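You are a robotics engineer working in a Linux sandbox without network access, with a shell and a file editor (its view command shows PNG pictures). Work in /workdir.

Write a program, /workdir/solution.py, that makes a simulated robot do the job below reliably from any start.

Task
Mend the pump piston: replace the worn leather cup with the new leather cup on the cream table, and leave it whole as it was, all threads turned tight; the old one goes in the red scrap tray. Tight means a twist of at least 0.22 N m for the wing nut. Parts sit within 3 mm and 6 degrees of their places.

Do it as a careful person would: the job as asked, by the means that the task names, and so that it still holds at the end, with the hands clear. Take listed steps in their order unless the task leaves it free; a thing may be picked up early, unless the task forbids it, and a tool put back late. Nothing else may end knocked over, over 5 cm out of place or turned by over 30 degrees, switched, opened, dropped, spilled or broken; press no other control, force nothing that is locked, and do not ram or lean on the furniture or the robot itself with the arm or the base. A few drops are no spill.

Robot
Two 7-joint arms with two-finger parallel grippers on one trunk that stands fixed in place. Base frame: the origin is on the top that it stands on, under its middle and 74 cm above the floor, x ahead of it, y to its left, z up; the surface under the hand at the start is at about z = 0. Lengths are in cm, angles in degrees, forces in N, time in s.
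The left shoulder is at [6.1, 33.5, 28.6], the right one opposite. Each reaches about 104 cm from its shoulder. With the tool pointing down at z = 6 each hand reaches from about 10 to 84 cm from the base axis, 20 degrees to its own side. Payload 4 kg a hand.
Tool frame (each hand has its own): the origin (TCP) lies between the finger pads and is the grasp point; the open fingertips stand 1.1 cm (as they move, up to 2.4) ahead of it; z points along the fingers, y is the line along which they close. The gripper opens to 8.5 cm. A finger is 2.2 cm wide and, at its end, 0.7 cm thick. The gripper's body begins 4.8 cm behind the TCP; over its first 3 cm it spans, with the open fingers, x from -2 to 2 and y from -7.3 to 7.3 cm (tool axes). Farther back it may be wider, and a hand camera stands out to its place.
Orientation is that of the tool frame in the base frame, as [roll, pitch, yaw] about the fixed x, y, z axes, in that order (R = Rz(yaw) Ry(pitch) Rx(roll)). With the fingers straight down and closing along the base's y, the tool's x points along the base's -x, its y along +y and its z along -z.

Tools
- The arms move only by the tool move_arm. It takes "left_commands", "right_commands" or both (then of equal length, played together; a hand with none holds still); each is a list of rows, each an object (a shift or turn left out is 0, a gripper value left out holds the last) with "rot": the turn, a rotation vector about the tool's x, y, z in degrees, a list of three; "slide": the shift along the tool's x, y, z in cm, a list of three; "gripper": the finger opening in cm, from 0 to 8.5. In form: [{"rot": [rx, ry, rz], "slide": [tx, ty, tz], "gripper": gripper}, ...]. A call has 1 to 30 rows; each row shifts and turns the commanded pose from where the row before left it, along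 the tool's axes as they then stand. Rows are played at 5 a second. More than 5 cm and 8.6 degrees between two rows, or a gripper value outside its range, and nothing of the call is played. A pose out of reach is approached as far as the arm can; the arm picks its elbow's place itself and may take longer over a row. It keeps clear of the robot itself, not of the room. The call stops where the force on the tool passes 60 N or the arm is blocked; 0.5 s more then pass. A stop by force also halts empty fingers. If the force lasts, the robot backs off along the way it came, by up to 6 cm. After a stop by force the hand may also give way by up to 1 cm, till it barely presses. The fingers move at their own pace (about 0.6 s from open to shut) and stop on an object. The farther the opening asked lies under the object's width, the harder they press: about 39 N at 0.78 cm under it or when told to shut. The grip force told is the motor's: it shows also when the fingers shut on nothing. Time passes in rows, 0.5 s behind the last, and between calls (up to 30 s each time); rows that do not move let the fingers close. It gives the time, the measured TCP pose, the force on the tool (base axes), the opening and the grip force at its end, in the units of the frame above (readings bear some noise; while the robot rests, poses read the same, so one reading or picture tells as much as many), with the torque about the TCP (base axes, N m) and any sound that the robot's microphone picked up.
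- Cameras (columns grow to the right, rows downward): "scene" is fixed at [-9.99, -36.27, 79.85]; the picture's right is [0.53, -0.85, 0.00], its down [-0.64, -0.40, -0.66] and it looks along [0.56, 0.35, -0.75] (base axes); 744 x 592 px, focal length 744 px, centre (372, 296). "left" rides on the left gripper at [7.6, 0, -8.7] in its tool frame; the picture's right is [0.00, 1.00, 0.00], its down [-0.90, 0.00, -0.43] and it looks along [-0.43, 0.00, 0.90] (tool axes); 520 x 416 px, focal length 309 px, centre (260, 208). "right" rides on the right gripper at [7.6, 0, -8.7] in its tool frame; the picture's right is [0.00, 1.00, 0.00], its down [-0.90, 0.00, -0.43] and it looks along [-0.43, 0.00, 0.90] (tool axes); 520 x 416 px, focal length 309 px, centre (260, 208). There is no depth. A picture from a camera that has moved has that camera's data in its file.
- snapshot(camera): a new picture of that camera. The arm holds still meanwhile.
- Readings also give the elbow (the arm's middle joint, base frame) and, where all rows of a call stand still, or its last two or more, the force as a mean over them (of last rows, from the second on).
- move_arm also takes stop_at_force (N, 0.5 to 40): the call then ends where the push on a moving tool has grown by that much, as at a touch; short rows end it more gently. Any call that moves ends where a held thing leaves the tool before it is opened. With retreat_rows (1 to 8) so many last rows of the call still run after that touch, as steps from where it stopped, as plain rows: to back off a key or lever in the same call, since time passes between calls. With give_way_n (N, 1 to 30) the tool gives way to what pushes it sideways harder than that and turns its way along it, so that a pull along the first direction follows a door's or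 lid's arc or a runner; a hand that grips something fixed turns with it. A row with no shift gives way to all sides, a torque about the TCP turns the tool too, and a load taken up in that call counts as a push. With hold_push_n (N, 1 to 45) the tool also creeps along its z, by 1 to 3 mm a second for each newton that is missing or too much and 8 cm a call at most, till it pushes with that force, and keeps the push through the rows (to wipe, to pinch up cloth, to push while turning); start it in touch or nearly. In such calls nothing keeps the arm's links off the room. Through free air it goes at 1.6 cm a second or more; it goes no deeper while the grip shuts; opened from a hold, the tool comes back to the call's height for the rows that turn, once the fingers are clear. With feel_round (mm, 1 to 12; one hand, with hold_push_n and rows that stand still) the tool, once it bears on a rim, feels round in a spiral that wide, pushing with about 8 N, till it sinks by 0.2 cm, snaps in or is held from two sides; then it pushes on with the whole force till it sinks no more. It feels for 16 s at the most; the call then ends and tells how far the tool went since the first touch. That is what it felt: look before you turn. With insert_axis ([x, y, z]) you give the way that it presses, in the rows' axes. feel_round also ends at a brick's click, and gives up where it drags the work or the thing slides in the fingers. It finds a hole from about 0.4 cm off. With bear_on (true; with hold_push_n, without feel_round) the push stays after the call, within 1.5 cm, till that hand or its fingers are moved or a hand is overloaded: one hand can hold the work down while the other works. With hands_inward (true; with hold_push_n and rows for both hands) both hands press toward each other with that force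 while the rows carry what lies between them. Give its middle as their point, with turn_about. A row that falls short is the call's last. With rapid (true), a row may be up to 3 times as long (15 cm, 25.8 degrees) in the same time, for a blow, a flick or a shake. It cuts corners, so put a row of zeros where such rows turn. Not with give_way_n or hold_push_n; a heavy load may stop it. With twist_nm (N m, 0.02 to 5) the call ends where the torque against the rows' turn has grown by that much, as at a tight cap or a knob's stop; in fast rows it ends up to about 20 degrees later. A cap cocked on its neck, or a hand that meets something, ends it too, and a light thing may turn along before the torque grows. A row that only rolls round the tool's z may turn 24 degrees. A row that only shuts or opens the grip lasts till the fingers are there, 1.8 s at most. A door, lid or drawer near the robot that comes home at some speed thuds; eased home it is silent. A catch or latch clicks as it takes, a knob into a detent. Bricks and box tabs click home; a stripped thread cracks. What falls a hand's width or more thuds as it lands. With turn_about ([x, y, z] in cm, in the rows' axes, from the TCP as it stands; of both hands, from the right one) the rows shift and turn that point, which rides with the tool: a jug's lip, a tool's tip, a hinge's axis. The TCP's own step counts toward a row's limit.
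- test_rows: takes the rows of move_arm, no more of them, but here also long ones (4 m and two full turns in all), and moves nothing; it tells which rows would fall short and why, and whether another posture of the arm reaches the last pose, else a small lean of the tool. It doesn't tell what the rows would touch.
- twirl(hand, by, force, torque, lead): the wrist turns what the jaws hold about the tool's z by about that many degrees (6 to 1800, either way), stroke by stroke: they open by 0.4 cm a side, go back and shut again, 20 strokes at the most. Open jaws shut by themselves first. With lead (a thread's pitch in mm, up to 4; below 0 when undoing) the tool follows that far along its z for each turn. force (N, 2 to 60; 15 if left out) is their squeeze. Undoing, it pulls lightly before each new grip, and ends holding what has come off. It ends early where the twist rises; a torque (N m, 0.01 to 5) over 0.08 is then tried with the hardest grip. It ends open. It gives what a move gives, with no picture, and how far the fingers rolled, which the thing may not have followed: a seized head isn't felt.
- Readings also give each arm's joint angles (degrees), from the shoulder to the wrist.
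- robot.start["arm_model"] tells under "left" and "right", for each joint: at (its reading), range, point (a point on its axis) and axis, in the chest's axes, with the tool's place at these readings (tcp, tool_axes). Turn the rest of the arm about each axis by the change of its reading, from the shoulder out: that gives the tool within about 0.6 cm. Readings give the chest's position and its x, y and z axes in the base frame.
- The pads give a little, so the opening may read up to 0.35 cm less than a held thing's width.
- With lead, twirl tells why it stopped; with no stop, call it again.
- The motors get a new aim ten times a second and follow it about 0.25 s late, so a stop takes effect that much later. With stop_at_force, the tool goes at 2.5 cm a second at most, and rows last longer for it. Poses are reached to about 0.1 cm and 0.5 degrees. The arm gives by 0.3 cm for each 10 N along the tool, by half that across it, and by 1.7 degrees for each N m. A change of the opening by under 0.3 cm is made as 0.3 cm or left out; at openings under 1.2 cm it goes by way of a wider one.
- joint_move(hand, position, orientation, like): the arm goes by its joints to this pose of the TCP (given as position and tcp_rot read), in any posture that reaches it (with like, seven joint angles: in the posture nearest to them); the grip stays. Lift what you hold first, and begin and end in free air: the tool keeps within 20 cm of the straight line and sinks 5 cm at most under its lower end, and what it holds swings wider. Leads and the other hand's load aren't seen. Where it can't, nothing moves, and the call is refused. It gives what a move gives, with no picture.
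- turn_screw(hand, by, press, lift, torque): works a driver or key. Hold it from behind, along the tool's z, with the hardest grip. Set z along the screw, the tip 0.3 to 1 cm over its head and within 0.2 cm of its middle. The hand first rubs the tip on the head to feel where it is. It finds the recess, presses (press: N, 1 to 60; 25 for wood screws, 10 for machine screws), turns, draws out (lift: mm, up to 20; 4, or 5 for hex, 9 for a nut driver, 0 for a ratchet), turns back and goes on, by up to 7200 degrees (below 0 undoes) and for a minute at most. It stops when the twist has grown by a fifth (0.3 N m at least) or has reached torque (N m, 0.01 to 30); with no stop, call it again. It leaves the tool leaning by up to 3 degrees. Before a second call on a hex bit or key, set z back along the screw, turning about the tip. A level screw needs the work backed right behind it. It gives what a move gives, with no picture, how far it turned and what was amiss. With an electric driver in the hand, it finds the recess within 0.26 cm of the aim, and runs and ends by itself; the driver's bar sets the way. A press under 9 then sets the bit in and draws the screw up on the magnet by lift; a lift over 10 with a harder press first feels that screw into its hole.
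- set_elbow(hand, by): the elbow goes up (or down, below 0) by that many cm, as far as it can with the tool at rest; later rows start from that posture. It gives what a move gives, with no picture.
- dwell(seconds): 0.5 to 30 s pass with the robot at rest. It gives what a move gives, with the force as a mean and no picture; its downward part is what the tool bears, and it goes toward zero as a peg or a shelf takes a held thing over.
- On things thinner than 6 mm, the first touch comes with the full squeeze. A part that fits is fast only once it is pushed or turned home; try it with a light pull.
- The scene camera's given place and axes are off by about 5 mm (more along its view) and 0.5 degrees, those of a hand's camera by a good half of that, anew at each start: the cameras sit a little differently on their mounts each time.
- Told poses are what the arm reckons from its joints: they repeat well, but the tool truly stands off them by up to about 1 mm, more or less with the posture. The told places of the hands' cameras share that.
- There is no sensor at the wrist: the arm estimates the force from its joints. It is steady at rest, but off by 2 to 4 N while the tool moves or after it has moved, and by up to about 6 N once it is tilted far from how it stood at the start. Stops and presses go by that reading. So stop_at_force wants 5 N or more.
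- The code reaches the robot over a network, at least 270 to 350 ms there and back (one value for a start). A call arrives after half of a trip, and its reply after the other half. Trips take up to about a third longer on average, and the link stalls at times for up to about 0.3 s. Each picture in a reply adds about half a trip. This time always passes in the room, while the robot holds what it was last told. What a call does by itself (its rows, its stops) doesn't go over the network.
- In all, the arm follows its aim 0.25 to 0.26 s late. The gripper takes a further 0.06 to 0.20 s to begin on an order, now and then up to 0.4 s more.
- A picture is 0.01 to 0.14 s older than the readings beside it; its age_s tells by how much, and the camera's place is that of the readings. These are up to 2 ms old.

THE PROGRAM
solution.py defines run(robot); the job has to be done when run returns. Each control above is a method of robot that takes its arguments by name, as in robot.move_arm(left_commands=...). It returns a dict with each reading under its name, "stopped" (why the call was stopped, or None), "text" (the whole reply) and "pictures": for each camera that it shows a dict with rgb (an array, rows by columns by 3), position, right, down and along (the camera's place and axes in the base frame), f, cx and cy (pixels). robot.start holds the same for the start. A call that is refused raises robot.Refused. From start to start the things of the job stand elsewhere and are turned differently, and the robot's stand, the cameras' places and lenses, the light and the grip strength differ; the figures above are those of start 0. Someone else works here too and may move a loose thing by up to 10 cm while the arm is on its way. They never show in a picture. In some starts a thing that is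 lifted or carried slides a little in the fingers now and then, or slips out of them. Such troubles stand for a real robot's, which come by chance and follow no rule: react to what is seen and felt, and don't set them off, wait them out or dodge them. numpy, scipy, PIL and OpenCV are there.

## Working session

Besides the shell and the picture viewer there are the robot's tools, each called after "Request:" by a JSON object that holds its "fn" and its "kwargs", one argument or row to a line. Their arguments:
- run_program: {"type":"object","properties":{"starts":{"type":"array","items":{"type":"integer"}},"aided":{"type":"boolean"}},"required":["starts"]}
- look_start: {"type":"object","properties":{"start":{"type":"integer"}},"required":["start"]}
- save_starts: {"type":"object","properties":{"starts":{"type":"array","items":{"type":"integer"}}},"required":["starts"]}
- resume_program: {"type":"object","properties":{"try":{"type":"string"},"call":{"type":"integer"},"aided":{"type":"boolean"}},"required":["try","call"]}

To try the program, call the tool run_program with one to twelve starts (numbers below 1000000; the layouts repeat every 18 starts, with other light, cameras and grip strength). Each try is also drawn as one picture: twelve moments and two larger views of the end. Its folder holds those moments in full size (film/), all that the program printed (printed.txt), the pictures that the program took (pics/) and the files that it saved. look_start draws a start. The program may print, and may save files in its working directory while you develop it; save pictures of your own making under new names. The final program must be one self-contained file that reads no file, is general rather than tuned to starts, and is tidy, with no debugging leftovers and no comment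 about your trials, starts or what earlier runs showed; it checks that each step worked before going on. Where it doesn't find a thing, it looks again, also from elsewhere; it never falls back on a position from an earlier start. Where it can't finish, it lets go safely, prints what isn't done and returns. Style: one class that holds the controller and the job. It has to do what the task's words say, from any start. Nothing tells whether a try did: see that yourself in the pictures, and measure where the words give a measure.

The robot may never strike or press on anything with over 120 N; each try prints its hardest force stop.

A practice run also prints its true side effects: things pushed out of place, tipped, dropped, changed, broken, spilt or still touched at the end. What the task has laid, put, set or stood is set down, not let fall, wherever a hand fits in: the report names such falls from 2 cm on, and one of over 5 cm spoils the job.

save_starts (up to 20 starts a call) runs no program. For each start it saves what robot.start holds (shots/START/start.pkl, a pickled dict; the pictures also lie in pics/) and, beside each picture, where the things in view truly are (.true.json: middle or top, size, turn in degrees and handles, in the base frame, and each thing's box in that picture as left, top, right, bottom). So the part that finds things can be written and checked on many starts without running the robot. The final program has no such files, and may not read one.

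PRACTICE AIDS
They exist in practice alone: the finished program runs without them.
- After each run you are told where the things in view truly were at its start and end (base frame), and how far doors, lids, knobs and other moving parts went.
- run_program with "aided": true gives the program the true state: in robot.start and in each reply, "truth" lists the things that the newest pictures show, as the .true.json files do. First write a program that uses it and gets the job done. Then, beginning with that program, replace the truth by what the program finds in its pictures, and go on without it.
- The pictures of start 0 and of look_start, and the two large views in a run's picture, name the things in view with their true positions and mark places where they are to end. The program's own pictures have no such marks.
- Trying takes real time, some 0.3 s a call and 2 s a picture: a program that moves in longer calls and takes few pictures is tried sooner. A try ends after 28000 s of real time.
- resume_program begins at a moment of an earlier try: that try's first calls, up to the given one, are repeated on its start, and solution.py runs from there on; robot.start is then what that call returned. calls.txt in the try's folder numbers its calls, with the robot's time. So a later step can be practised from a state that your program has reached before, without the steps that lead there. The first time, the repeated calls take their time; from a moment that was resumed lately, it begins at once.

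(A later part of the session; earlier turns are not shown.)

View /tmp/a.png

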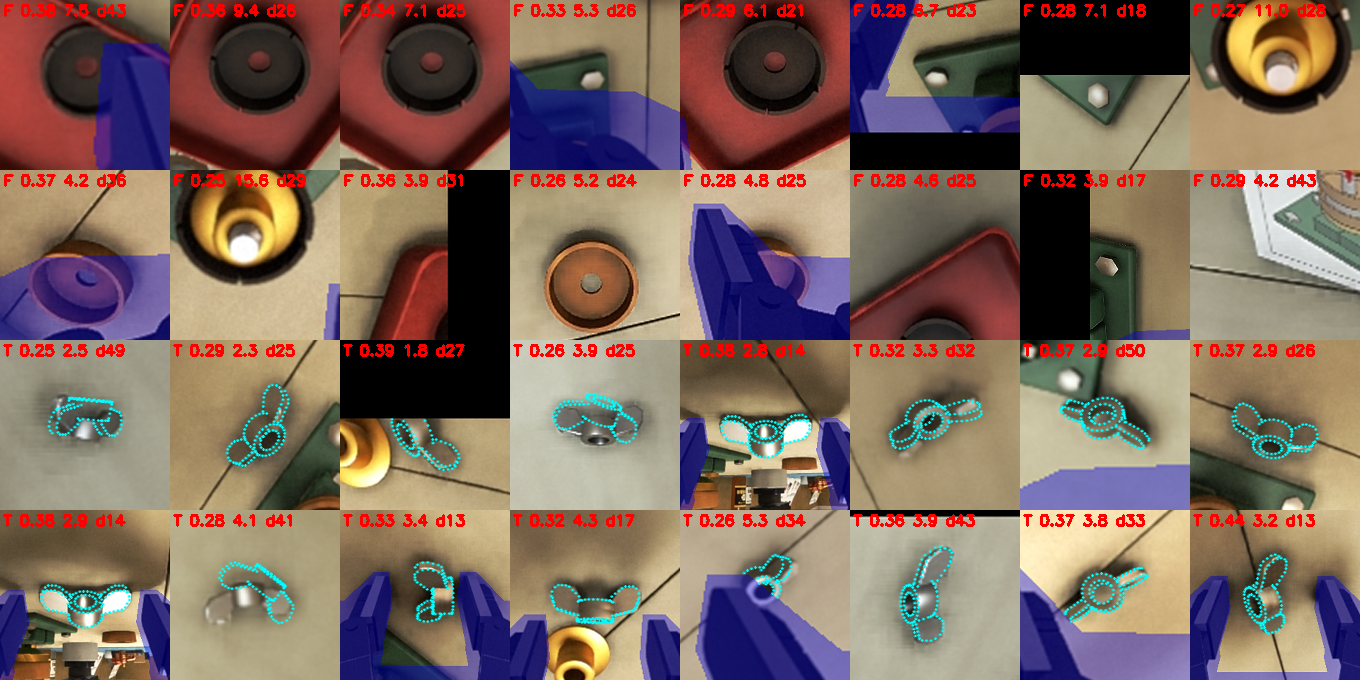

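```bash
cd /workdir && ls . dev && cat dev/sight.py
```

```text
.:
dev
pics
runs
shots
solution.py
start0

dev:
D.json
D2.json
aided.py
base.py
build.sh
cal.pkl
cases.py
data.py
debug.py
dims.py
dv.py
ed.py
fit2.py
fitdims.py
geo.py
hand.py
hand_v1.py
hand_v2.py
hand_v3.py
lg.sh
moved.py
nutset.py
rep.py
resume.py
sheet.py
sight.py
sight_v1.py
sight_v2.py
sight_v3.py
toss.py
tv.py
vis.py
"""Mend the pump piston: swap its worn leather cup for the new one.

The right hand does the work. Things are found by their colour and then placed exactly by laying the edges of
their shapes on the edges in the pictures. Lengths are in cm, angles in degrees, poses are 4x4 matrices.
"""
from contextlib import suppress
from itertools import chain, product
from types import SimpleNamespace

import cv2
import numpy as np
from numpy.linalg import inv, norm
from scipy.ndimage import distance_transform_edt, gaussian_filter, map_coordinates, maximum_filter
from scipy.optimize import minimize
from scipy.spatial import cKDTree
from scipy.spatial.transform import Rotation


# Geometry

def wrap(angle, period=360.0):
    return (angle + period / 2) % period - period / 2


def unit(vector):
    return vector / (norm(vector, axis=-1, keepdims=True) + 1e-12)


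def frame(place=(0, 0, 0), turn=(0, 0, 0)):
    """A pose from a place and a rotation vector."""
    pose = np.eye(4)
    pose[:3, :3] = cv2.Rodrigues(np.radians(np.array(turn, float)))[0]
    pose[:3, 3] = place
    return pose


def apply(pose, points):
    return np.asarray(points) @ pose[:3, :3].T + pose[:3, 3]


def about(pivot, move):
    """A move that is given in the pivot's frame, as a move in the base frame."""
    return pivot @ move @ inv(pivot)


def turn_of(pose):
    return Rotation.from_matrix(pose[:3, :3]).as_rotvec(degrees=True)


def tilt_of(pose):
    return np.degrees(np.arccos(np.clip(pose[2, 2], -1, 1)))


def is_upright(pose):
    return pose[2, 2] > 0.95


def is_level(pose):
    return abs(pose[2, 2]) > 0.95


def lifted(pose, by):
    return frame((0, 0, by)) @ pose


def at_height(pose, z):
    return lifted(pose, z - pose[2, 3])


def yaw_of(pose):
    return np.degrees(np.arctan2(-pose[0, 1], pose[1, 1]))


# Shapes: their edges (points with directions), their round walls and tests for what lies within them

SPACING = 0.25


def within(polygon):
    """A quick test of whether points of a plane lie well within a polygon."""
    polygon, cell = np.array(polygon, float), 0.02
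    low = polygon.min(0) - 5 * cell
    mask = np.zeros((np.ptp(polygon, axis=0)[::-1] / cell + 11).astype(int), np.uint8)
    cv2.fillPoly(mask, [np.round((polygon - low) / cell).astype(np.int32)], 1)
    mask = cv2.erode(mask, np.ones((5, 5), np.uint8)).astype(bool)
    return lambda a, b: mask[np.clip(((b - low[1]) / cell).astype(int), 0, mask.shape[0] - 1),
                             np.clip(((a - low[0]) / cell).astype(int), 0, mask.shape[1] - 1)]


def line(start, end):
    way = np.subtract(end, start)
    count = max(1, round(norm(way) / SPACING))
    return np.hstack([start + np.outer((np.arange(count) + 0.5) / count, way), np.tile(unit(way), (count, 1))])


def circle(radius, z):
    angle = np.linspace(0, 2 * np.pi, round(2 * np.pi * radius / SPACING), endpoint=False)
    c, s = np.cos(angle), np.sin(angle)
    return np.stack([radius * c, radius * s, 0 * c + z, -s, c, 0 * c], 1)


def box(x, y):
    return np.array([(-x, -y), (x, -y), (x, y), (-x, y)]) / 2


def turned(profile):
    """A body of revolution about z, from its (radius, height) profile."""
    inside = within(profile)
    return SimpleNamespace(edges=np.vstack([circle(r, z) for r, z in profile if r > 0]),
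                           walls=[(a, b) for a, b in zip(profile, profile[1:]) if b[1] > a[1]],
                           solids=[lambda p: inside(np.hypot(p[..., 0], p[..., 1]), p[..., 2])])


def slab(polygon, low, high, axes=(0, 1, 2)):
    """A polygon in the first two of the axes, drawn out along the third."""
    inside = within(polygon)
    rims = [np.array([(a, b, c) for a, b in polygon])[:, np.argsort(axes)] for c in (low, high)]
    return SimpleNamespace(edges=np.vstack([line(a, b) for rim in rims for a, b in zip(rim, np.roll(rim, 1, 0))]),
                           walls=[],
                           solids=[lambda p: inside(p[..., axes[0]], p[..., axes[1]])
                                   & (p[..., axes[2]] > low + 0.04) & (p[..., axes[2]] < high - 0.04)])


def raised(shape, z):
    return SimpleNamespace(edges=shape.edges + (0, 0, z, 0, 0, 0),
                           walls=[np.add(wall, (0, z)) for wall in shape.walls],
                           solids=[lambda p, solid=solid: solid(p - (0, 0, z)) for solid in shape.solids])


def joined(*shapes):
    return SimpleNamespace(edges=np.vstack([shape.edges for shape in shapes]),
                           walls=[wall for shape in shapes for wall in shape.walls],
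                           solids=[solid for shape in shapes for solid in shape.solids])


CUP_SHAPE = turned([(0.67, 0), (2.67, 0), (2.8, 1.6), (2.5, 1.6), (2.4, 0.38), (0.67, 0.38)])
FOLLOWER_SHAPE = turned([(0.65, 0), (2.19, 0), (2.19, 0.35), (1.19, 0.35), (1.19, 2.38), (0.65, 2.38)])
HUB = turned([(0.64, 0), (1.04, 0), (1.04, 1.07), (0.64, 1.07)])
WING = np.array([(0.85, 0.25), (2.31, 0.68), (2.6, 1.5), (2.29, 2.03), (1.64, 2.02), (0.85, 1.3)])
NUT_SHAPE = joined(HUB, *(slab(WING * (side, 1), -0.25, 0.25, (0, 2, 1)) for side in (1, -1)))
HEXAGON = 0.7 * np.array([(np.sin(a), np.cos(a)) for a in np.arange(6) * np.pi / 3])
PLATE_TOP, ROD_TOP, TRAY_FLOOR = 1.0, 10.6, 0.4
BARE_PISTON = joined(slab(box(11.65, 8.05), 0, PLATE_TOP),
                     *(slab(HEXAGON + bolt, PLATE_TOP, 1.12) for bolt in box(9.48, 5.85)),
                     raised(CUP_SHAPE, 4.2), turned([(0, 4.6), (2.24, 4.6), (2.24, 6.8), (0, 6.8)]),
                     turned([(0, 6.8), (0.52, 6.8), (0.52, ROD_TOP), (0, ROD_TOP)]))
WHOLE_PISTON = joined(BARE_PISTON, raised(CUP_SHAPE, 6.8), raised(FOLLOWER_SHAPE, 7.2), raised(HUB, 9.6))
PISTON_BULK = joined(slab(box(11.65, 8.05), 0, PLATE_TOP),
                     turned([(0, 1), *((2.8, z) for z in np.linspace(1, 8.4, 9)), (1.2, 9), (1.2, 11), (0, 11)]))
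TRAY_SHAPE = joined(slab(box(14, 11), 2.35, 2.4), slab(box(13.4, 10.4), 0, 0.05))


# Colours, from a picture's tint: red and blue against green and the lightness, all relative to the table,
# and the local contrast

def is_table(red, blue, light, detail):
    return (red > -0.08) & (red < 0.16) & (blue > -0.16) & (blue < 0.06) & (light > -0.7)


def is_green(red, blue, light, detail):
    return (red < -0.14) & (light < -0.3)


def is_red(red, blue, light, detail):
    return (red > 0.6) & (blue > -0.15)


def is_tan(red, blue, light, detail):
    return (red > 0.2) & (red < 0.75) & (blue < -0.05) & (red + blue > -0.22)


def is_black(red, blue, light, detail):
    return (abs(red) < 0.25) & (light < -0.7)


def is_brass(red, blue, light, detail):
    return (blue < -0.25) & (red + blue < -0.12)


def is_steel(red, blue, light, detail):
    return (abs(red) < 0.16) & (blue > 0.03 + light / 6) & (detail > 0.25)


# The things of the job. rests are the ways a thing can lie, as (tilt, spin about its own axis); standing, it looks
# the same after each period of turning. share is the least part of it that shows its colour. seat is the height of
# its foot on the piston. The jaws come at it open by wide and shut to squeeze, with their tips so high over its foot.

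def thing(name, shape, colour, radius, middle, period=0, rests=((0, 0),), share=0.5, bulk=None, **handling):
    return SimpleNamespace(name=name, shape=shape, colour=colour, radius=radius, middle=np.array([0, 0, middle]),
                           period=period, share=share, bulk=bulk or shape, **handling,
                           rests=[frame(turn=(tilt, 0, 0)) @ frame(turn=(0, 0, spin)) for tilt, spin in rests])


CUP = dict(radius=2.8, middle=0.9, rests=[(tilt, 0) for tilt in range(0, 181, 30)],
           seat=6.8, wide=7.6, squeeze=4.8, tips=0.18)
PISTON = thing('piston', WHOLE_PISTON, is_green, 6.5, 1.0, period=180, share=0.3, bulk=PISTON_BULK)
TRAY = thing('scrap tray', TRAY_SHAPE, is_red, 7.0, 1.2, period=180)
NEW_CUP = thing('new cup', CUP_SHAPE, is_tan, **CUP)
WORN_CUP = thing('worn cup', CUP_SHAPE, is_black, **CUP)
FOLLOWER = thing('follower', FOLLOWER_SHAPE, is_brass, 2.2, 0.6, rests=((0, 0), (116, 0), (180, 0)),
                 seat=7.2, wide=5.0, squeeze=0.0, tips=1.37)
NUT = thing('wing nut', NUT_SHAPE, is_steel, 2.6, 1.5, period=180, share=0.4,
            rests=((0, 0), (129, 0), (180, 0), (90, 18), (90, -18)), seat=9.6, wide=4.5, squeeze=0.0, tips=0.24)
THINGS = (PISTON, TRAY, NEW_CUP, WORN_CUP, FOLLOWER, NUT)
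THREAD_PITCH = 0.175


def middle_of(item, pose):
    return apply(pose, item.middle)


def shift_of(item, pose, other):
    return norm(middle_of(item, pose) - middle_of(item, other))


def foot_of(item, pose):
    """The height of a thing's lowest point."""
    return apply(pose, item.shape.edges[:, :3])[:, 2].min()


def resting(item, rest, yaw, place):
    """The pose of a thing that lies in the given way, turned by yaw, with its middle over a place on a surface."""
    pose = frame(turn=(0, 0, yaw)) @ rest
    return frame(np.subtract(place, (*middle_of(item, pose)[:2], foot_of(item, pose)))) @ pose


# Pictures

AHEAD = (36, -10)  # the middle of the space in front of the right arm
CELL = 0.5
GRID = np.stack(np.meshgrid(np.arange(-10, 90, CELL), np.arange(-75, 55, CELL), indexing='ij'), -1)
RAY_STEPS = 0.1 * 1.13 ** np.arange(42)
FIT_STEPS = np.array([0.1, 0.1, 0.1, 2, 2, 2, 0.06, 0.06, 0.06, 0.1, 0.1, 0.1])


def fingertips(gap):
    """How far the fingertips stand ahead of the TCP."""
    return np.interp(gap, (0, 2.1, 4, 5.6, 7, 8.5), (2.4, 2.38, 2.25, 2.0, 1.65, 1.1))


def to_pixels(view, local):
    return view.centre + view.f * local[..., :2] / np.maximum(local[..., 2:], 1e-3)


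def project(view, points):
    return to_pixels(view, apply(inv(view.pose), points))


def on_level(view, pixel, z):
    ray = view.pose[:3, :3] @ (*(pixel - view.centre) / view.f, 1)
    return view.pose[:3, 3] + ray * (z - view.pose[2, 3]) / min(ray[2], -1e-3)


def on_grid(view, layer, z):
    """A layer of a picture as a map of the level z, with 0 where the picture does not show it."""
    pixels = project(view, np.dstack([GRID, np.full(GRID.shape[:2], z)])).clip(-9, 9999).astype(np.float32)
    return cv2.remap(layer.astype(np.float32) * view.clear, pixels, None, cv2.INTER_LINEAR)


def on_map(layer, points):
    return map_coordinates(layer, ((points[:, :2] - GRID[0, 0]) / CELL).T, order=1)


def edge_field(rgb, blur):
    """Edge strength (0 to 1, by the local contrast) and doubled edge direction, as two layers."""
    image = cv2.GaussianBlur(np.log(rgb.astype(np.float32) + 20), (0, 0), blur)
    gx, gy = (cv2.Scharr(image, cv2.CV_32F, *order, scale=1 / 32) for order in ((1, 0), (0, 1)))
    field = np.stack([(gx * gx - gy * gy).sum(2), (2 * gx * gy).sum(2)])
    size = np.sqrt(np.hypot(*field))
    local = cv2.GaussianBlur(cv2.dilate(size, np.ones((5, 5), np.uint8)), (0, 0), 1.5)
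    return field / ((size + 1e-6) * (local + 0.03 / blur))


def camera_pose(picture):
    return np.vstack([np.column_stack([picture[key] for key in ('right', 'down', 'along', 'position')]), (0, 0, 0, 1)])


def make_view(picture, mount=np.eye(4), tool=None, gap=None):
    """A picture made ready for searching. mount corrects the camera's pose; the tool's fingers are masked out."""
    rgb, pose = picture['rgb'], camera_pose(picture)
    blur = np.clip(0.12 * picture['f'] / pose[2, 3], 1.3, 2.2)
    view = SimpleNamespace(pose=pose @ mount, f=picture['f'], centre=np.array([picture['cx'], picture['cy']]) - 0.5,
                           clear=np.ones(rgb.shape[:2], np.uint8),
                           fields={'fine': edge_field(rgb, 0.8), 'coarse': edge_field(rgb, blur)})
    if tool is not None:
        inner, tip = gap / 2 - 0.12, fingertips(gap)
        pad = [(inner, tip), (inner + 0.95, tip), (inner + 1.9, tip - 3.2), (inner, tip - 3.8)]
        links = [(inner, tip - 3.2), (inner + 4, tip - 3.4), (8.5, -4), (8.5, -6), (inner, -6)]
        palm = [(-inner, -4.7), (inner, -4.7), (0, -6)]
        for side, (half, corners) in product((1, -1), ((1.15, pad), (1.6, links), (2.0, palm))):
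            points = apply(tool, [(x, side * y, z) for x in (half, -half) for y, z in corners])
            cv2.fillConvexPoly(view.clear, cv2.convexHull(np.round(project(view, points)).astype(np.int32)), 0)
    red, green, blue = cv2.split(cv2.GaussianBlur(np.log(cv2.medianBlur(rgb, 3).astype(np.float32) + 8), (0, 0), 0.8))
    tint = np.stack([red - green, blue - green, (red + green + blue) / 3])
    shown = (on_grid(view, view.clear, 0) > 0.99) & (norm(GRID - AHEAD, axis=2) < 35)
    table = np.array([on_grid(view, layer, 0)[shown] if shown.sum() > 50 else layer[view.clear > 0] for layer in tint])
    table = table[:, table[2] >= np.percentile(table[2], 30)]
    detail = cv2.morphologyEx(tint[2], cv2.MORPH_GRADIENT, np.ones((9, 9), np.uint8))
    view.tint = np.concatenate([tint - np.median(table, axis=1)[:, None, None], [detail]])
    return view


def hidden(points, eye, bodies):
    """Which of the points one of the (shape, pose) bodies hides from the eye."""
    way = points[:, None] + unit(eye - points)[:, None] * RAY_STEPS[:, None]
    covered = np.zeros(len(points), bool)
    for shape, pose in bodies:
        local = apply(inv(pose), way)
        for solid in shape.solids:
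            covered |= solid(local).any(1)
    return covered


def strokes(view, edges, pose):
    """Where edges lie in a picture, and their directions there in pixels for each cm."""
    local = inv(view.pose) @ pose
    pixels = to_pixels(view, apply(local, edges[:, :3]))
    return pixels, (to_pixels(view, apply(local, edges[:, :3] + 0.02 * edges[:, 3:])) - pixels) / 0.02


def outline(view, shape, pose, others=()):
    """The edges of a shape that a view shows, with weights. They sum to 1, or less where much of it is covered."""
    eye, edges = view.pose[:3, 3], [shape.edges]
    x, y, z = apply(inv(pose), eye)
    for (r0, z0), (r1, z1) in shape.walls:
        reach = (r0 + (r1 - r0) * (z - z0) / (z1 - z0)) / (np.hypot(x, y) + 1e-6)
        for side in (1, -1) if abs(reach) < 1 else ():
            angle = np.arctan2(y, x) + side * np.arccos(reach)
            edges.append(line(*((r * np.cos(angle), r * np.sin(angle), h) for r, h in ((r0, z0), (r1, z1)))))
    edges = np.vstack(edges)
    edges = edges[~hidden(apply(pose, edges[:, :3]), eye, [(shape, pose)])]
    pixels, directions = strokes(view, edges, pose)
    lengths = norm(directions, axis=1) + 1e-9
    scale = np.percentile(lengths, 85)
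    cells = np.unique(pixels // (SPACING * scale) @ (1, 1e4), return_inverse=True)[1]
    weights = lengths / np.maximum(np.bincount(cells, lengths)[cells], scale)  # edges that coincide count once
    shown = map_coordinates(view.clear, pixels.T[::-1], order=0) > 0
    shown &= ~hidden(apply(pose, edges[:, :3]), eye, others)
    return edges[shown], weights[shown] / max(weights[shown].sum(), 0.7 * weights.sum())


def match(view, field, seen, pose, shifts=np.zeros((1, 2))):
    """How well an outline lies on a picture's edges, for each shift in pixels: about 0.5 for the right thing."""
    edges, weights = seen
    pixels, directions = strokes(view, edges, pose)
    u, v = unit(directions).T
    normals = np.stack([v * v - u * u, -2 * u * v]) * weights
    where = pixels.T[::-1, None] + shifts.T[::-1, :, None]
    return sum(map_coordinates(layer, where, order=1) @ normal for layer, normal in zip(view.fields[field], normals))


def fit(views, shape, pose, spread, pivot=None, others=(), starts=((0,),)):
    """Move a shape till its edges lie on those of the views.

    spread tells how far it may be off, along and about the pivot's axes; six more values free the camera's mount.
    starts are moves to begin from. Gives the pose, how well it matches, and the correction of the mount.
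    """
    pivot = frame(pose[:3, 3]) if pivot is None else pivot
    spread = np.pad(np.array(spread, float), (0, 12 - len(spread)))
    free = spread > 0

    def arrange(steps):
        move = np.zeros(12)
        move[free] = steps * FIT_STEPS[free]
        return about(pivot, frame(move[:3], move[3:6])) @ pose, frame(move[6:9], move[9:])

    def quality(steps, field):
        placed, mount = arrange(steps)
        return np.mean([match(view, field, seen, about(view.pose, inv(mount)) @ placed)
                        for view, seen in zip(views, outlines)])

    def cost(steps, field):
        return 0.02 * np.sum((steps * FIT_STEPS[free] / spread[free]) ** 2) - 10 * quality(steps, field)

    outlines, results = [outline(view, shape, pose, others) for view in views], []
    for steps in sorted(np.array(starts) / FIT_STEPS[free], key=lambda start: cost(start, 'coarse'))[:4]:
        for field in ('coarse', 'fine'):
            outlines = [outline(view, shape, arrange(steps)[0], others) for view in views]
            steps = minimize(cost, steps, (field,), 'BFGS', options=dict(eps=0.02, gtol=0.02, maxiter=50)).x
        results.append((cost(steps, 'fine'), quality(steps, 'fine'), *arrange(steps)))
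    _, score, placed, mount = min(results, key=lambda result: result[0])
    return placed, score, mount


def coloured(view, item, pose, others=()):
    """The share of a thing's patch in the picture that has the thing's colour."""
    edges = outline(view, item.shape, pose, others)[0]
    if len(edges) < 20:
        return 0.0
    hull = cv2.convexHull(project(view, apply(pose, edges[:, :3])).astype(np.int32))
    patch = (cv2.fillConvexPoly(np.zeros_like(view.clear), hull, 1) & view.clear) > 0
    return item.colour(*view.tint[:, patch]).sum() / (patch.sum() + 1)


def stands_free(view, item, pose):
    """Whether what lies round a thing in the picture is mostly the table, the piston's plate or the tray."""
    hull = cv2.convexHull(project(view, apply(pose, item.shape.edges[:, :3])).clip(-999, 9999).astype(np.int32))
    away = cv2.distanceTransform(cv2.fillConvexPoly(np.ones_like(view.clear), hull, 0), cv2.DIST_L2, 3)
    away *= norm(pose[:3, 3] - view.pose[:3, 3]) / view.f
    tint = view.tint[:, (away > 0.6) & (away < 1.6) & (view.clear > 0)]
    return (is_table(*tint) | is_green(*tint) | is_red(*tint)).sum() > 0.45 * tint.shape[1]


def blobs(view, item, count):
    """Places where the picture has a blob of the thing's colour and size, the clearest first."""
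    mask = on_grid(view, item.colour(*view.tint), item.middle[2])
    size = item.radius / CELL
    response = gaussian_filter(mask, 0.5 * size) - gaussian_filter(mask, 1.2 * size)
    peaks = (response == maximum_filter(response, int(1.5 * size))) & (response > 0.04)
    return GRID[peaks][np.argsort(-response[peaks])][:count]


def identify(view, item, place, others=()):
    """The pose in which a thing that rests near a place fits the picture best, and how well.

    From afar the ways of lying look much alike, so standing is then favoured.
    """
    distance, fits = norm(place + item.middle - view.pose[:3, 3]), []
    reach = 0.6 * item.radius * view.f / distance
    span = np.arange(-reach, reach, max(2.0, reach / 10))
    shifts = np.array(list(product(span, span)))
    for rest in item.rests:
        period, guesses = item.period if is_level(rest) else 360, []
        for yaw in range(0, period or 1, 6 if is_level(rest) else 10):
            pose = resting(item, rest, yaw, place)
            scores = match(view, 'coarse', outline(view, item.shape, pose, others), pose, shifts)
            guesses += [(scores[best], shifts[best], pose) for best in np.argsort(-scores)[:1 if period else 4]]
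        for _, shift, pose in sorted(guesses, key=lambda guess: -guess[0])[:4 if is_upright(rest) else 2]:
            centre = middle_of(item, pose)
            pose = frame(on_level(view, project(view, centre) + shift, centre[2]) - centre) @ pose
            fits.append(fit([view], item.shape, pose, (1, 1, 0, 0, 0, 15 if period else 0), others=others)[:2])
    return max(fits, key=lambda found: found[1] + 0.06 * (distance > 30 and is_upright(found[0])))
```

```bash
cd /workdir && sed -n 1,330p dev/hand.py
```

```text
# The hand

SHOULDER = np.array([6.1, -33.5, 28.6])
WRIST = (0, 0, -31)
HIGH, CLEAR = 31.0, 16.5  # heights of the TCP: over all that stands on the table, and over the piston
HOVER = 3.5  # so far over its grasp the fingers pass over a part
OFF_ROD = ROD_TOP + 1.7
TURNING_ROOM = 11.0
ROUND_WINGS = 6.4  # the opening at which the fingers pass round the nut's wings
FAINT, SEEN, SURE = 0.25, 0.3, 0.45  # how well an outline matches a picture
TIGHT = 2.5 * 0.22  # N m: the twist that is asked, with a margin for the arm's rough estimate of it
TRIES = 8


def require(condition, trouble):
    if not condition:
        raise RuntimeError(trouble)


def tool_pose(readings, hand):
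    turn = Rotation.from_euler('xyz', readings[f'{hand}_tcp_rot'], degrees=True)
    return frame(readings[f'{hand}_position'], turn.as_rotvec(degrees=True))


def pointing(place, yaw, lean=0):
    """A tool pose with the fingers down, or leaned toward the camera's side."""
    return frame(place, (0, 0, yaw)) @ frame(turn=(0, 180 + lean, 0))


def easy_yaw(pose):
    """The yaw at which the last joint stands near its middle at this place; the camera is then on the far side."""
    x, y, _ = pose[:3, 3] - SHOULDER
    return np.degrees(np.arctan2(y, x)) - 180


def above(pose, height, twist=0, lean=0):
    return pointing((*pose[:2, 3], height), easy_yaw(pose) + twist, lean)


def overlooking(pose):
    """A tool pose that shows a thing from high above."""
    way = (pose[:3, 3] - SHOULDER) * (1, 1, 0)
    return frame(-unit(way) * np.clip(norm(way) - 60, 0, 15)) @ above(pose, HIGH, lean=15)


def backed(tool, by):
    return tool @ frame((0, 0, -by))


def glide(start, goal, step, turn=0):
    """Poses on the straight way from start to goal; turn is the part of the turning that goes about the vertical."""
    way, lean = goal[:3, 3] - start[:3, 3], turn_of(inv(start) @ frame(turn=(0, 0, -turn)) @ goal)
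    count = int(max(norm(way) / step, (abs(turn) + norm(lean)) / 8.4)) + 1
    return [about(frame(start[:3, 3]), frame(way * part, (0, 0, turn * part))) @ start @ frame(turn=lean * part)
            for part in np.linspace(0, 1, count + 1)]


def rows_along(poses, gap=None):
    moves = [inv(a) @ b for a, b in zip(poses, poses[1:])]
    rows = [{'slide': move[:3, 3].tolist(), 'rot': turn_of(move).tolist()} for move in moves] + [{}]
    if gap is not None:
        rows[0]['gripper'] = gap
    return rows


def hand_points(gap):
    """Points on the outside of the fingers, the gripper, its camera, its plug and the wrist, in the tool's frame."""
    tip, inner = fingertips(gap), gap / 2
    finger = np.array([(1.1, inner + 0.8, tip), (1.4, inner + 2.2, tip - 3.3), (2, 6.1 + 0.14 * gap, -4.8),
                       (2.5, 6, -9), (3.4, 3.4, -13), (3.4, 3.4, -36)])
    body = np.array([(2, 0, -4.8), (3.8, 0, -8), (4.7, 0, -14), (4.7, 0, -36)])
    camera = np.array([(6, 1.6, -7), (9.3, 1.6, -7.5), (9.3, 1.6, -11), (8, 4.7, -15)])
    plug = np.array([(-4, 1.6, -7.8), (-6.7, 1.6, -7.8), (-6.7, 1.6, -11)])
    ridges = [ridge * (1, side, 1) for side in (1, -1)
              for ridge in (finger, finger * (-1, 1, 1), body * (side, 1, 1), camera, plug)]
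    return np.vstack([line(a, b)[::3, :3] for ridge in ridges for a, b in zip(ridge, ridge[1:])])


def breadth(item, pose, tool):
    """How wide the jaws must be to span a part."""
    return 2 * abs(apply(inv(tool) @ pose, item.shape.edges[:, :3])[:, 1]).max()


def grasp(item, pose, yaw, lean=0):
    """The tool pose that gets the finger pads as far round a part's axis as what it stands on allows."""
    if is_upright(pose):
        tool = pointing(apply(pose, (0, 0, item.tips + 0.8)), yaw, lean)
        height, width = 0.8, item.squeeze + 0.4
    else:
        tool = pointing(middle_of(item, pose), yaw, lean)
        height, width = tool[2, 3] - foot_of(item, pose) - 0.05, breadth(item, pose, tool)
    slope = abs(tool[2, 0])
    inset = min(1.1, height / (2 * slope + 1e-6))
    return tool @ frame((np.sign(lean) * (1.1 - inset), 0, (inset * slope - height) / tool[2, 2] - fingertips(width)))


def square_yaw(item, pose):
    """The yaw at which the jaws close squarely on a part; with one on its side, the camera is then over its top."""
    if is_level(pose):
        return yaw_of(pose) + (0 if is_upright(pose) else 90)
    return np.degrees(np.arctan2(pose[1, 2], pose[0, 2])) + 180


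def grasp_way(item, pose, turn, lean, worth, swing=0):
    """A way to take a part: the tool's pose and opening, and by how much the hand swings before it lays it down."""
    tool = grasp(item, pose, square_yaw(item, pose) + turn, lean)
    return SimpleNamespace(tool=tool, gap=min(8.5, max(item.wide, breadth(item, pose, tool) + 1.8)),
                           worth=worth, swing=swing)


def grasps(item, pose, lean=0):
    """The ways to take a part. A square one with the given lean is worth most; the others are for tight places."""
    def skew(turn):
        return abs(wrap(turn, 180 if is_upright(pose) else 90)) if item.period or not is_level(pose) else 0

    return [grasp_way(item, pose, turn, slant, -min(skew(turn), 30) / 12 - abs(slant - lean) / 10)
            for turn in range(0, 360, 15) for slant in {lean, -20, 0, 20, 40}]


def rightings(item, pose):
    """The ways to take a fallen part with the hand leaned back, so that a swing forward sets it on its foot."""
    if is_upright(pose):
        return []
    forth = 68 if is_level(pose) else 57
    back = np.clip(tilt_of(pose) - forth - 22, 0, 42)
    turns = range(0, 360, item.period or 15) if is_level(pose) else [0]
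    return [grasp_way(item, pose, turn, -back, 3.5, back + forth) for turn in turns]


class PistonMender:
    """Moves the robot, keeps track of where things are, and does the job step by step.

    Each step checks its own work and raises RuntimeError at a setback; it is then begun again with a fresh look.
    """

    def __init__(self, robot):
        self.robot = robot
        self.readings = robot.start
        self.tool = tool_pose(robot.start, 'right')
        self.camera = inv(self.tool) @ camera_pose(robot.start['pictures']['right'])
        self.mount = np.eye(4)
        self.places = {}
        self.table_votes = np.zeros(GRID.shape[:2])
        self.held = None
        self.in_hand = None
        self.lay_as = None
        self.tried = []
        self.bumps = 0

    @property
    def gap(self):
        return self.readings['right_finger_gap']

    @property
    def twist(self):
        return self.readings['right_moment'][2]

    @property
    def rod(self):
        return frame(self.places[PISTON.name][:3, 3])

    # Moving

    def play(self, rows, hand='right', **options):
        """Play rows; tells whether they ran to their end."""
        for first in range(0, len(rows), 30):
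            self.readings = self.robot.move_arm(**{f'{hand}_commands': rows[first:first + 30]}, **options)
            self.tool = tool_pose(self.readings, 'right')
            if self.readings['stopped']:
                return False
        return True

    def jaws(self, gap):
        self.play([{'gripper': gap}])

    def course(self, goal, step):
        """The straight way to a pose, turning the way round that keeps the last joint within its range."""
        joint = self.readings['right_joint angles'][6]
        yaw = easy_yaw(self.tool) + joint + wrap(yaw_of(self.tool) - easy_yaw(self.tool) - joint)
        return glide(self.tool, goal, step, easy_yaw(goal) + wrap(yaw_of(goal) - easy_yaw(goal)) - yaw)

    def go(self, goal, step=4.0, gap=None, **options):
        return self.play(rows_along(self.course(goal, step), gap), **options)

    def creep(self, goal, force, step=0.5):
        """Go to a pose slowly; tells whether it got there without a touch."""
        return self.go(goal, step, stop_at_force=force)

    def is_at(self, goal, within_cm):
        return norm(self.tool[:3, 3] - goal[:3, 3]) < within_cm

    def settle(self, goal, within_cm=0.1):
        """Go to a pose and make up for what the arm falls short."""
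        for _ in range(3):
            if not self.creep(goal, 12) or self.is_at(goal, within_cm):
                break
        require(self.is_at(goal, 0.5), 'the hand cannot get to its place')

    def stopovers(self, tool, height):
        """The poses by which the hand gets to where it can turn freely: up, away from clutter, fingers down."""
        risen = at_height(tool, height)
        stops = [risen] if tool[2, 3] < height - 0.5 else []
        if height < HIGH - 3:
            shifts = np.linspace(0, self.rod[:2, 3] - tool[:2, 3], 12)
            shift = shifts[np.argmax(on_map(self.clutter_distances(), tool[:2, 3] + shifts).clip(max=TURNING_ROOM))]
            if shift.any():
                risen = frame((*shift, 0)) @ risen
                stops.append(risen)
        return stops + ([pointing(risen[:3, 3], yaw_of(tool))] if tilt_of(tool) < 150 else [])

    def travel(self, goal, gap=None):
        """Go to a pose through the air: rise, cross over and sink gently, unless it is straight ahead or behind."""
        height, offset, legs = max(self.tool[2, 3], goal[2, 3], CLEAR), inv(goal) @ self.tool, [(goal, gap)]
        if norm(offset[:2, 3]) > 2.5 or norm(turn_of(offset)) > 22:
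            legs[:0] = [*product(self.stopovers(self.tool, height), [None]),
                        *product(self.stopovers(goal, height)[::-1], [gap])]
        for leg, fingers in legs:
            guard = dict(step=1.0, stop_at_force=12) if leg[2, 3] < CLEAR - 1 else {}
            if not self.go(leg, gap=fingers, **guard):
                self.play([{}] * 3)
                self.require_hold()
                self.tried.append(goal)
                self.bumps += not guard
                raise RuntimeError('something is in the way of the hand')

    def can_reach(self, goal):
        course = self.course(pointing((*goal[:2, 3], CLEAR), yaw_of(goal)), 8.0)
        rows = rows_along([*course[:-1:3], course[-1], at_height(goal, CLEAR), goal])
        return 'fall short' not in self.robot.test_rows(right_commands=rows)['text']

    def rater(self, besides=None):
        """A function that rates a way by its worth, the room round the hand, the strain on the arm and past tries."""
        clutter, things = self.clutter_distances(), self.known_things(besides)

        def rate(way):
            hand = apply(way.tool, hand_points(way.gap))
            room = min(things.query(hand, distance_upper_bound=4)[0].min(), 3)
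            clashes = sum(solid(apply(inv(self.places[PISTON.name]), hand)).sum() for solid in PISTON.bulk.solids)
            free = on_map(clutter, hand[hand[:, 2] < 24]).min()
            twist = abs(wrap(yaw_of(way.tool) - easy_yaw(way.tool)))
            stretch = abs(norm(apply(way.tool, WRIST) - SHOULDER) - 49)
            tries = sum(norm(offset[:2, 3]) < 3 and norm(turn_of(offset)) < 25
                        for offset in (inv(tool) @ way.tool for tool in self.tried))
            return (way.worth + min(room, free + 1) - 4 * max(0, 1 - room) - clashes - 1.5 * tries
                    - twist / 100 - max(0, twist - 140) / 5 - max(0, stretch - 19) / 2
                    - abs(wrap(yaw_of(way.tool) - yaw_of(self.tool))) / 400)
        return rate

    def choose(self, ways, besides=None):
        """The best of the ways that the arm can reach."""
        ways = sorted(ways, key=self.rater(besides), reverse=True)
        return next((way for way in ways[:40] if self.can_reach(way.tool)), ways[0])

    # Seeing

    def look(self):
        picture = self.robot.snapshot(camera='right')['pictures']['right']
        self.tool = camera_pose(picture) @ inv(self.camera)
        view = make_view(picture, self.mount, self.tool, self.gap)
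        if self.tool[2, 3] > HIGH - 3:
            self.table_votes += on_grid(view, np.where(is_table(*view.tint), 1.0, -0.8), 0)
        return view

    def vote(self, place, radius, votes):
        self.table_votes[norm(GRID - place[:2], axis=2) < radius] = votes

    def note(self, item, pose):
        """Remember where a thing is; what the pictures show round it is then no unknown clutter."""
        self.places[item.name] = pose
        self.vote(middle_of(item, pose), 1.3 * item.radius + 1.5, 20)

    def clutter_distances(self):
        """A map of how far it is to anything unknown on the table, or to the table's edge; below 0 within them."""
        free = gaussian_filter(1.0 * (self.table_votes > 0), 3) > 0.5
        return CELL * (distance_transform_edt(free) - distance_transform_edt(~free))

    def known_things(self, besides=None):
        return cKDTree(np.vstack([apply(self.places[item.name], item.bulk.edges[:, :3]) for item in THINGS
                                  if item.name in self.places and item is not besides]))

    def floor_at(self, place):
        for item, size, height in ((TRAY, (6.7, 5.2), TRAY_FLOOR), (PISTON, (5.8, 4.0), PLATE_TOP)):
            if item.name in self.places and all(abs(apply(inv(self.places[item.name]), (*place[:2], 0))[:2]) < size):
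                return height
        return 0.0

    def free_spot(self):
        """A place on the open table, near the piston, in easy reach and well away from the robot's trunk."""
        spots = np.dstack([GRID, np.zeros(GRID.shape[:2])])[::4, ::4].reshape(-1, 3)
        free = self.clutter_distances()[::4, ::4].ravel()
        stretch = abs(norm(spots[:, :2] - SHOULDER[:2], axis=1) - 44)
        worth = (np.minimum(free, self.known_things().query(spots)[0]).clip(max=9) + free.clip(max=16) / 4
                 + norm(spots, axis=1).clip(max=28) / 4 - abs(norm(spots - self.rod[:3, 3], axis=1) - 15) / 5
                 - stretch / 12 - (stretch - 18).clip(min=0) / 2)
        return spots[np.argmax(worth)]

    def find(self, view, item):
        """Look for a thing on the table in one picture, first where it was last seen. Gives its pose, or None."""
        others = [(PISTON.bulk, self.places[PISTON.name])] if item is not PISTON else []
        if self.held:
            others.append((self.held.shape, self.tool @ self.in_hand))
        last = [middle_of(item, self.places[item.name])[:2]] if item.name in self.places else []
        found, best = None, FAINT
        for place in [*last, *blobs(view, item, 5)]:
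            if (self.table_votes[norm(GRID - place, axis=2) < item.radius + 5] < 0).mean() > 0.65:
                continue
            floor = 0.0 if item is PISTON or item is TRAY else self.floor_at(place)
            pose, score = identify(view, item, (*place, floor), others)
            if score > best and coloured(view, item, pose, others) > item.share and stands_free(view, item, pose):
                found, best = pose, score
            if best > SURE:
                break
        return found

    def other_views(self):
        """Pictures of the whole table, one by one: the scene camera's, then the hand's from many sides."""
        yield make_view(self.robot.snapshot(camera='scene')['pictures']['scene'])
        centre = self.rod if PISTON.name in self.places else frame((*AHEAD, 0))
        for x, y in ((0, 0), (16, 0), (0, -18), (-10, 0), (0, 16)):
            for twist in (120, 0, -120):
                self.travel(above(frame((x, y, 0)) @ centre, HIGH, twist))
                yield self.look()

    def sightings(self, item, views):
        """Where the pictures at hand, and then new ones from everywhere, show a thing."""
        for view in chain(views, self.other_views()):
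            pose = self.find(view, item)
            if pose is not None:
```

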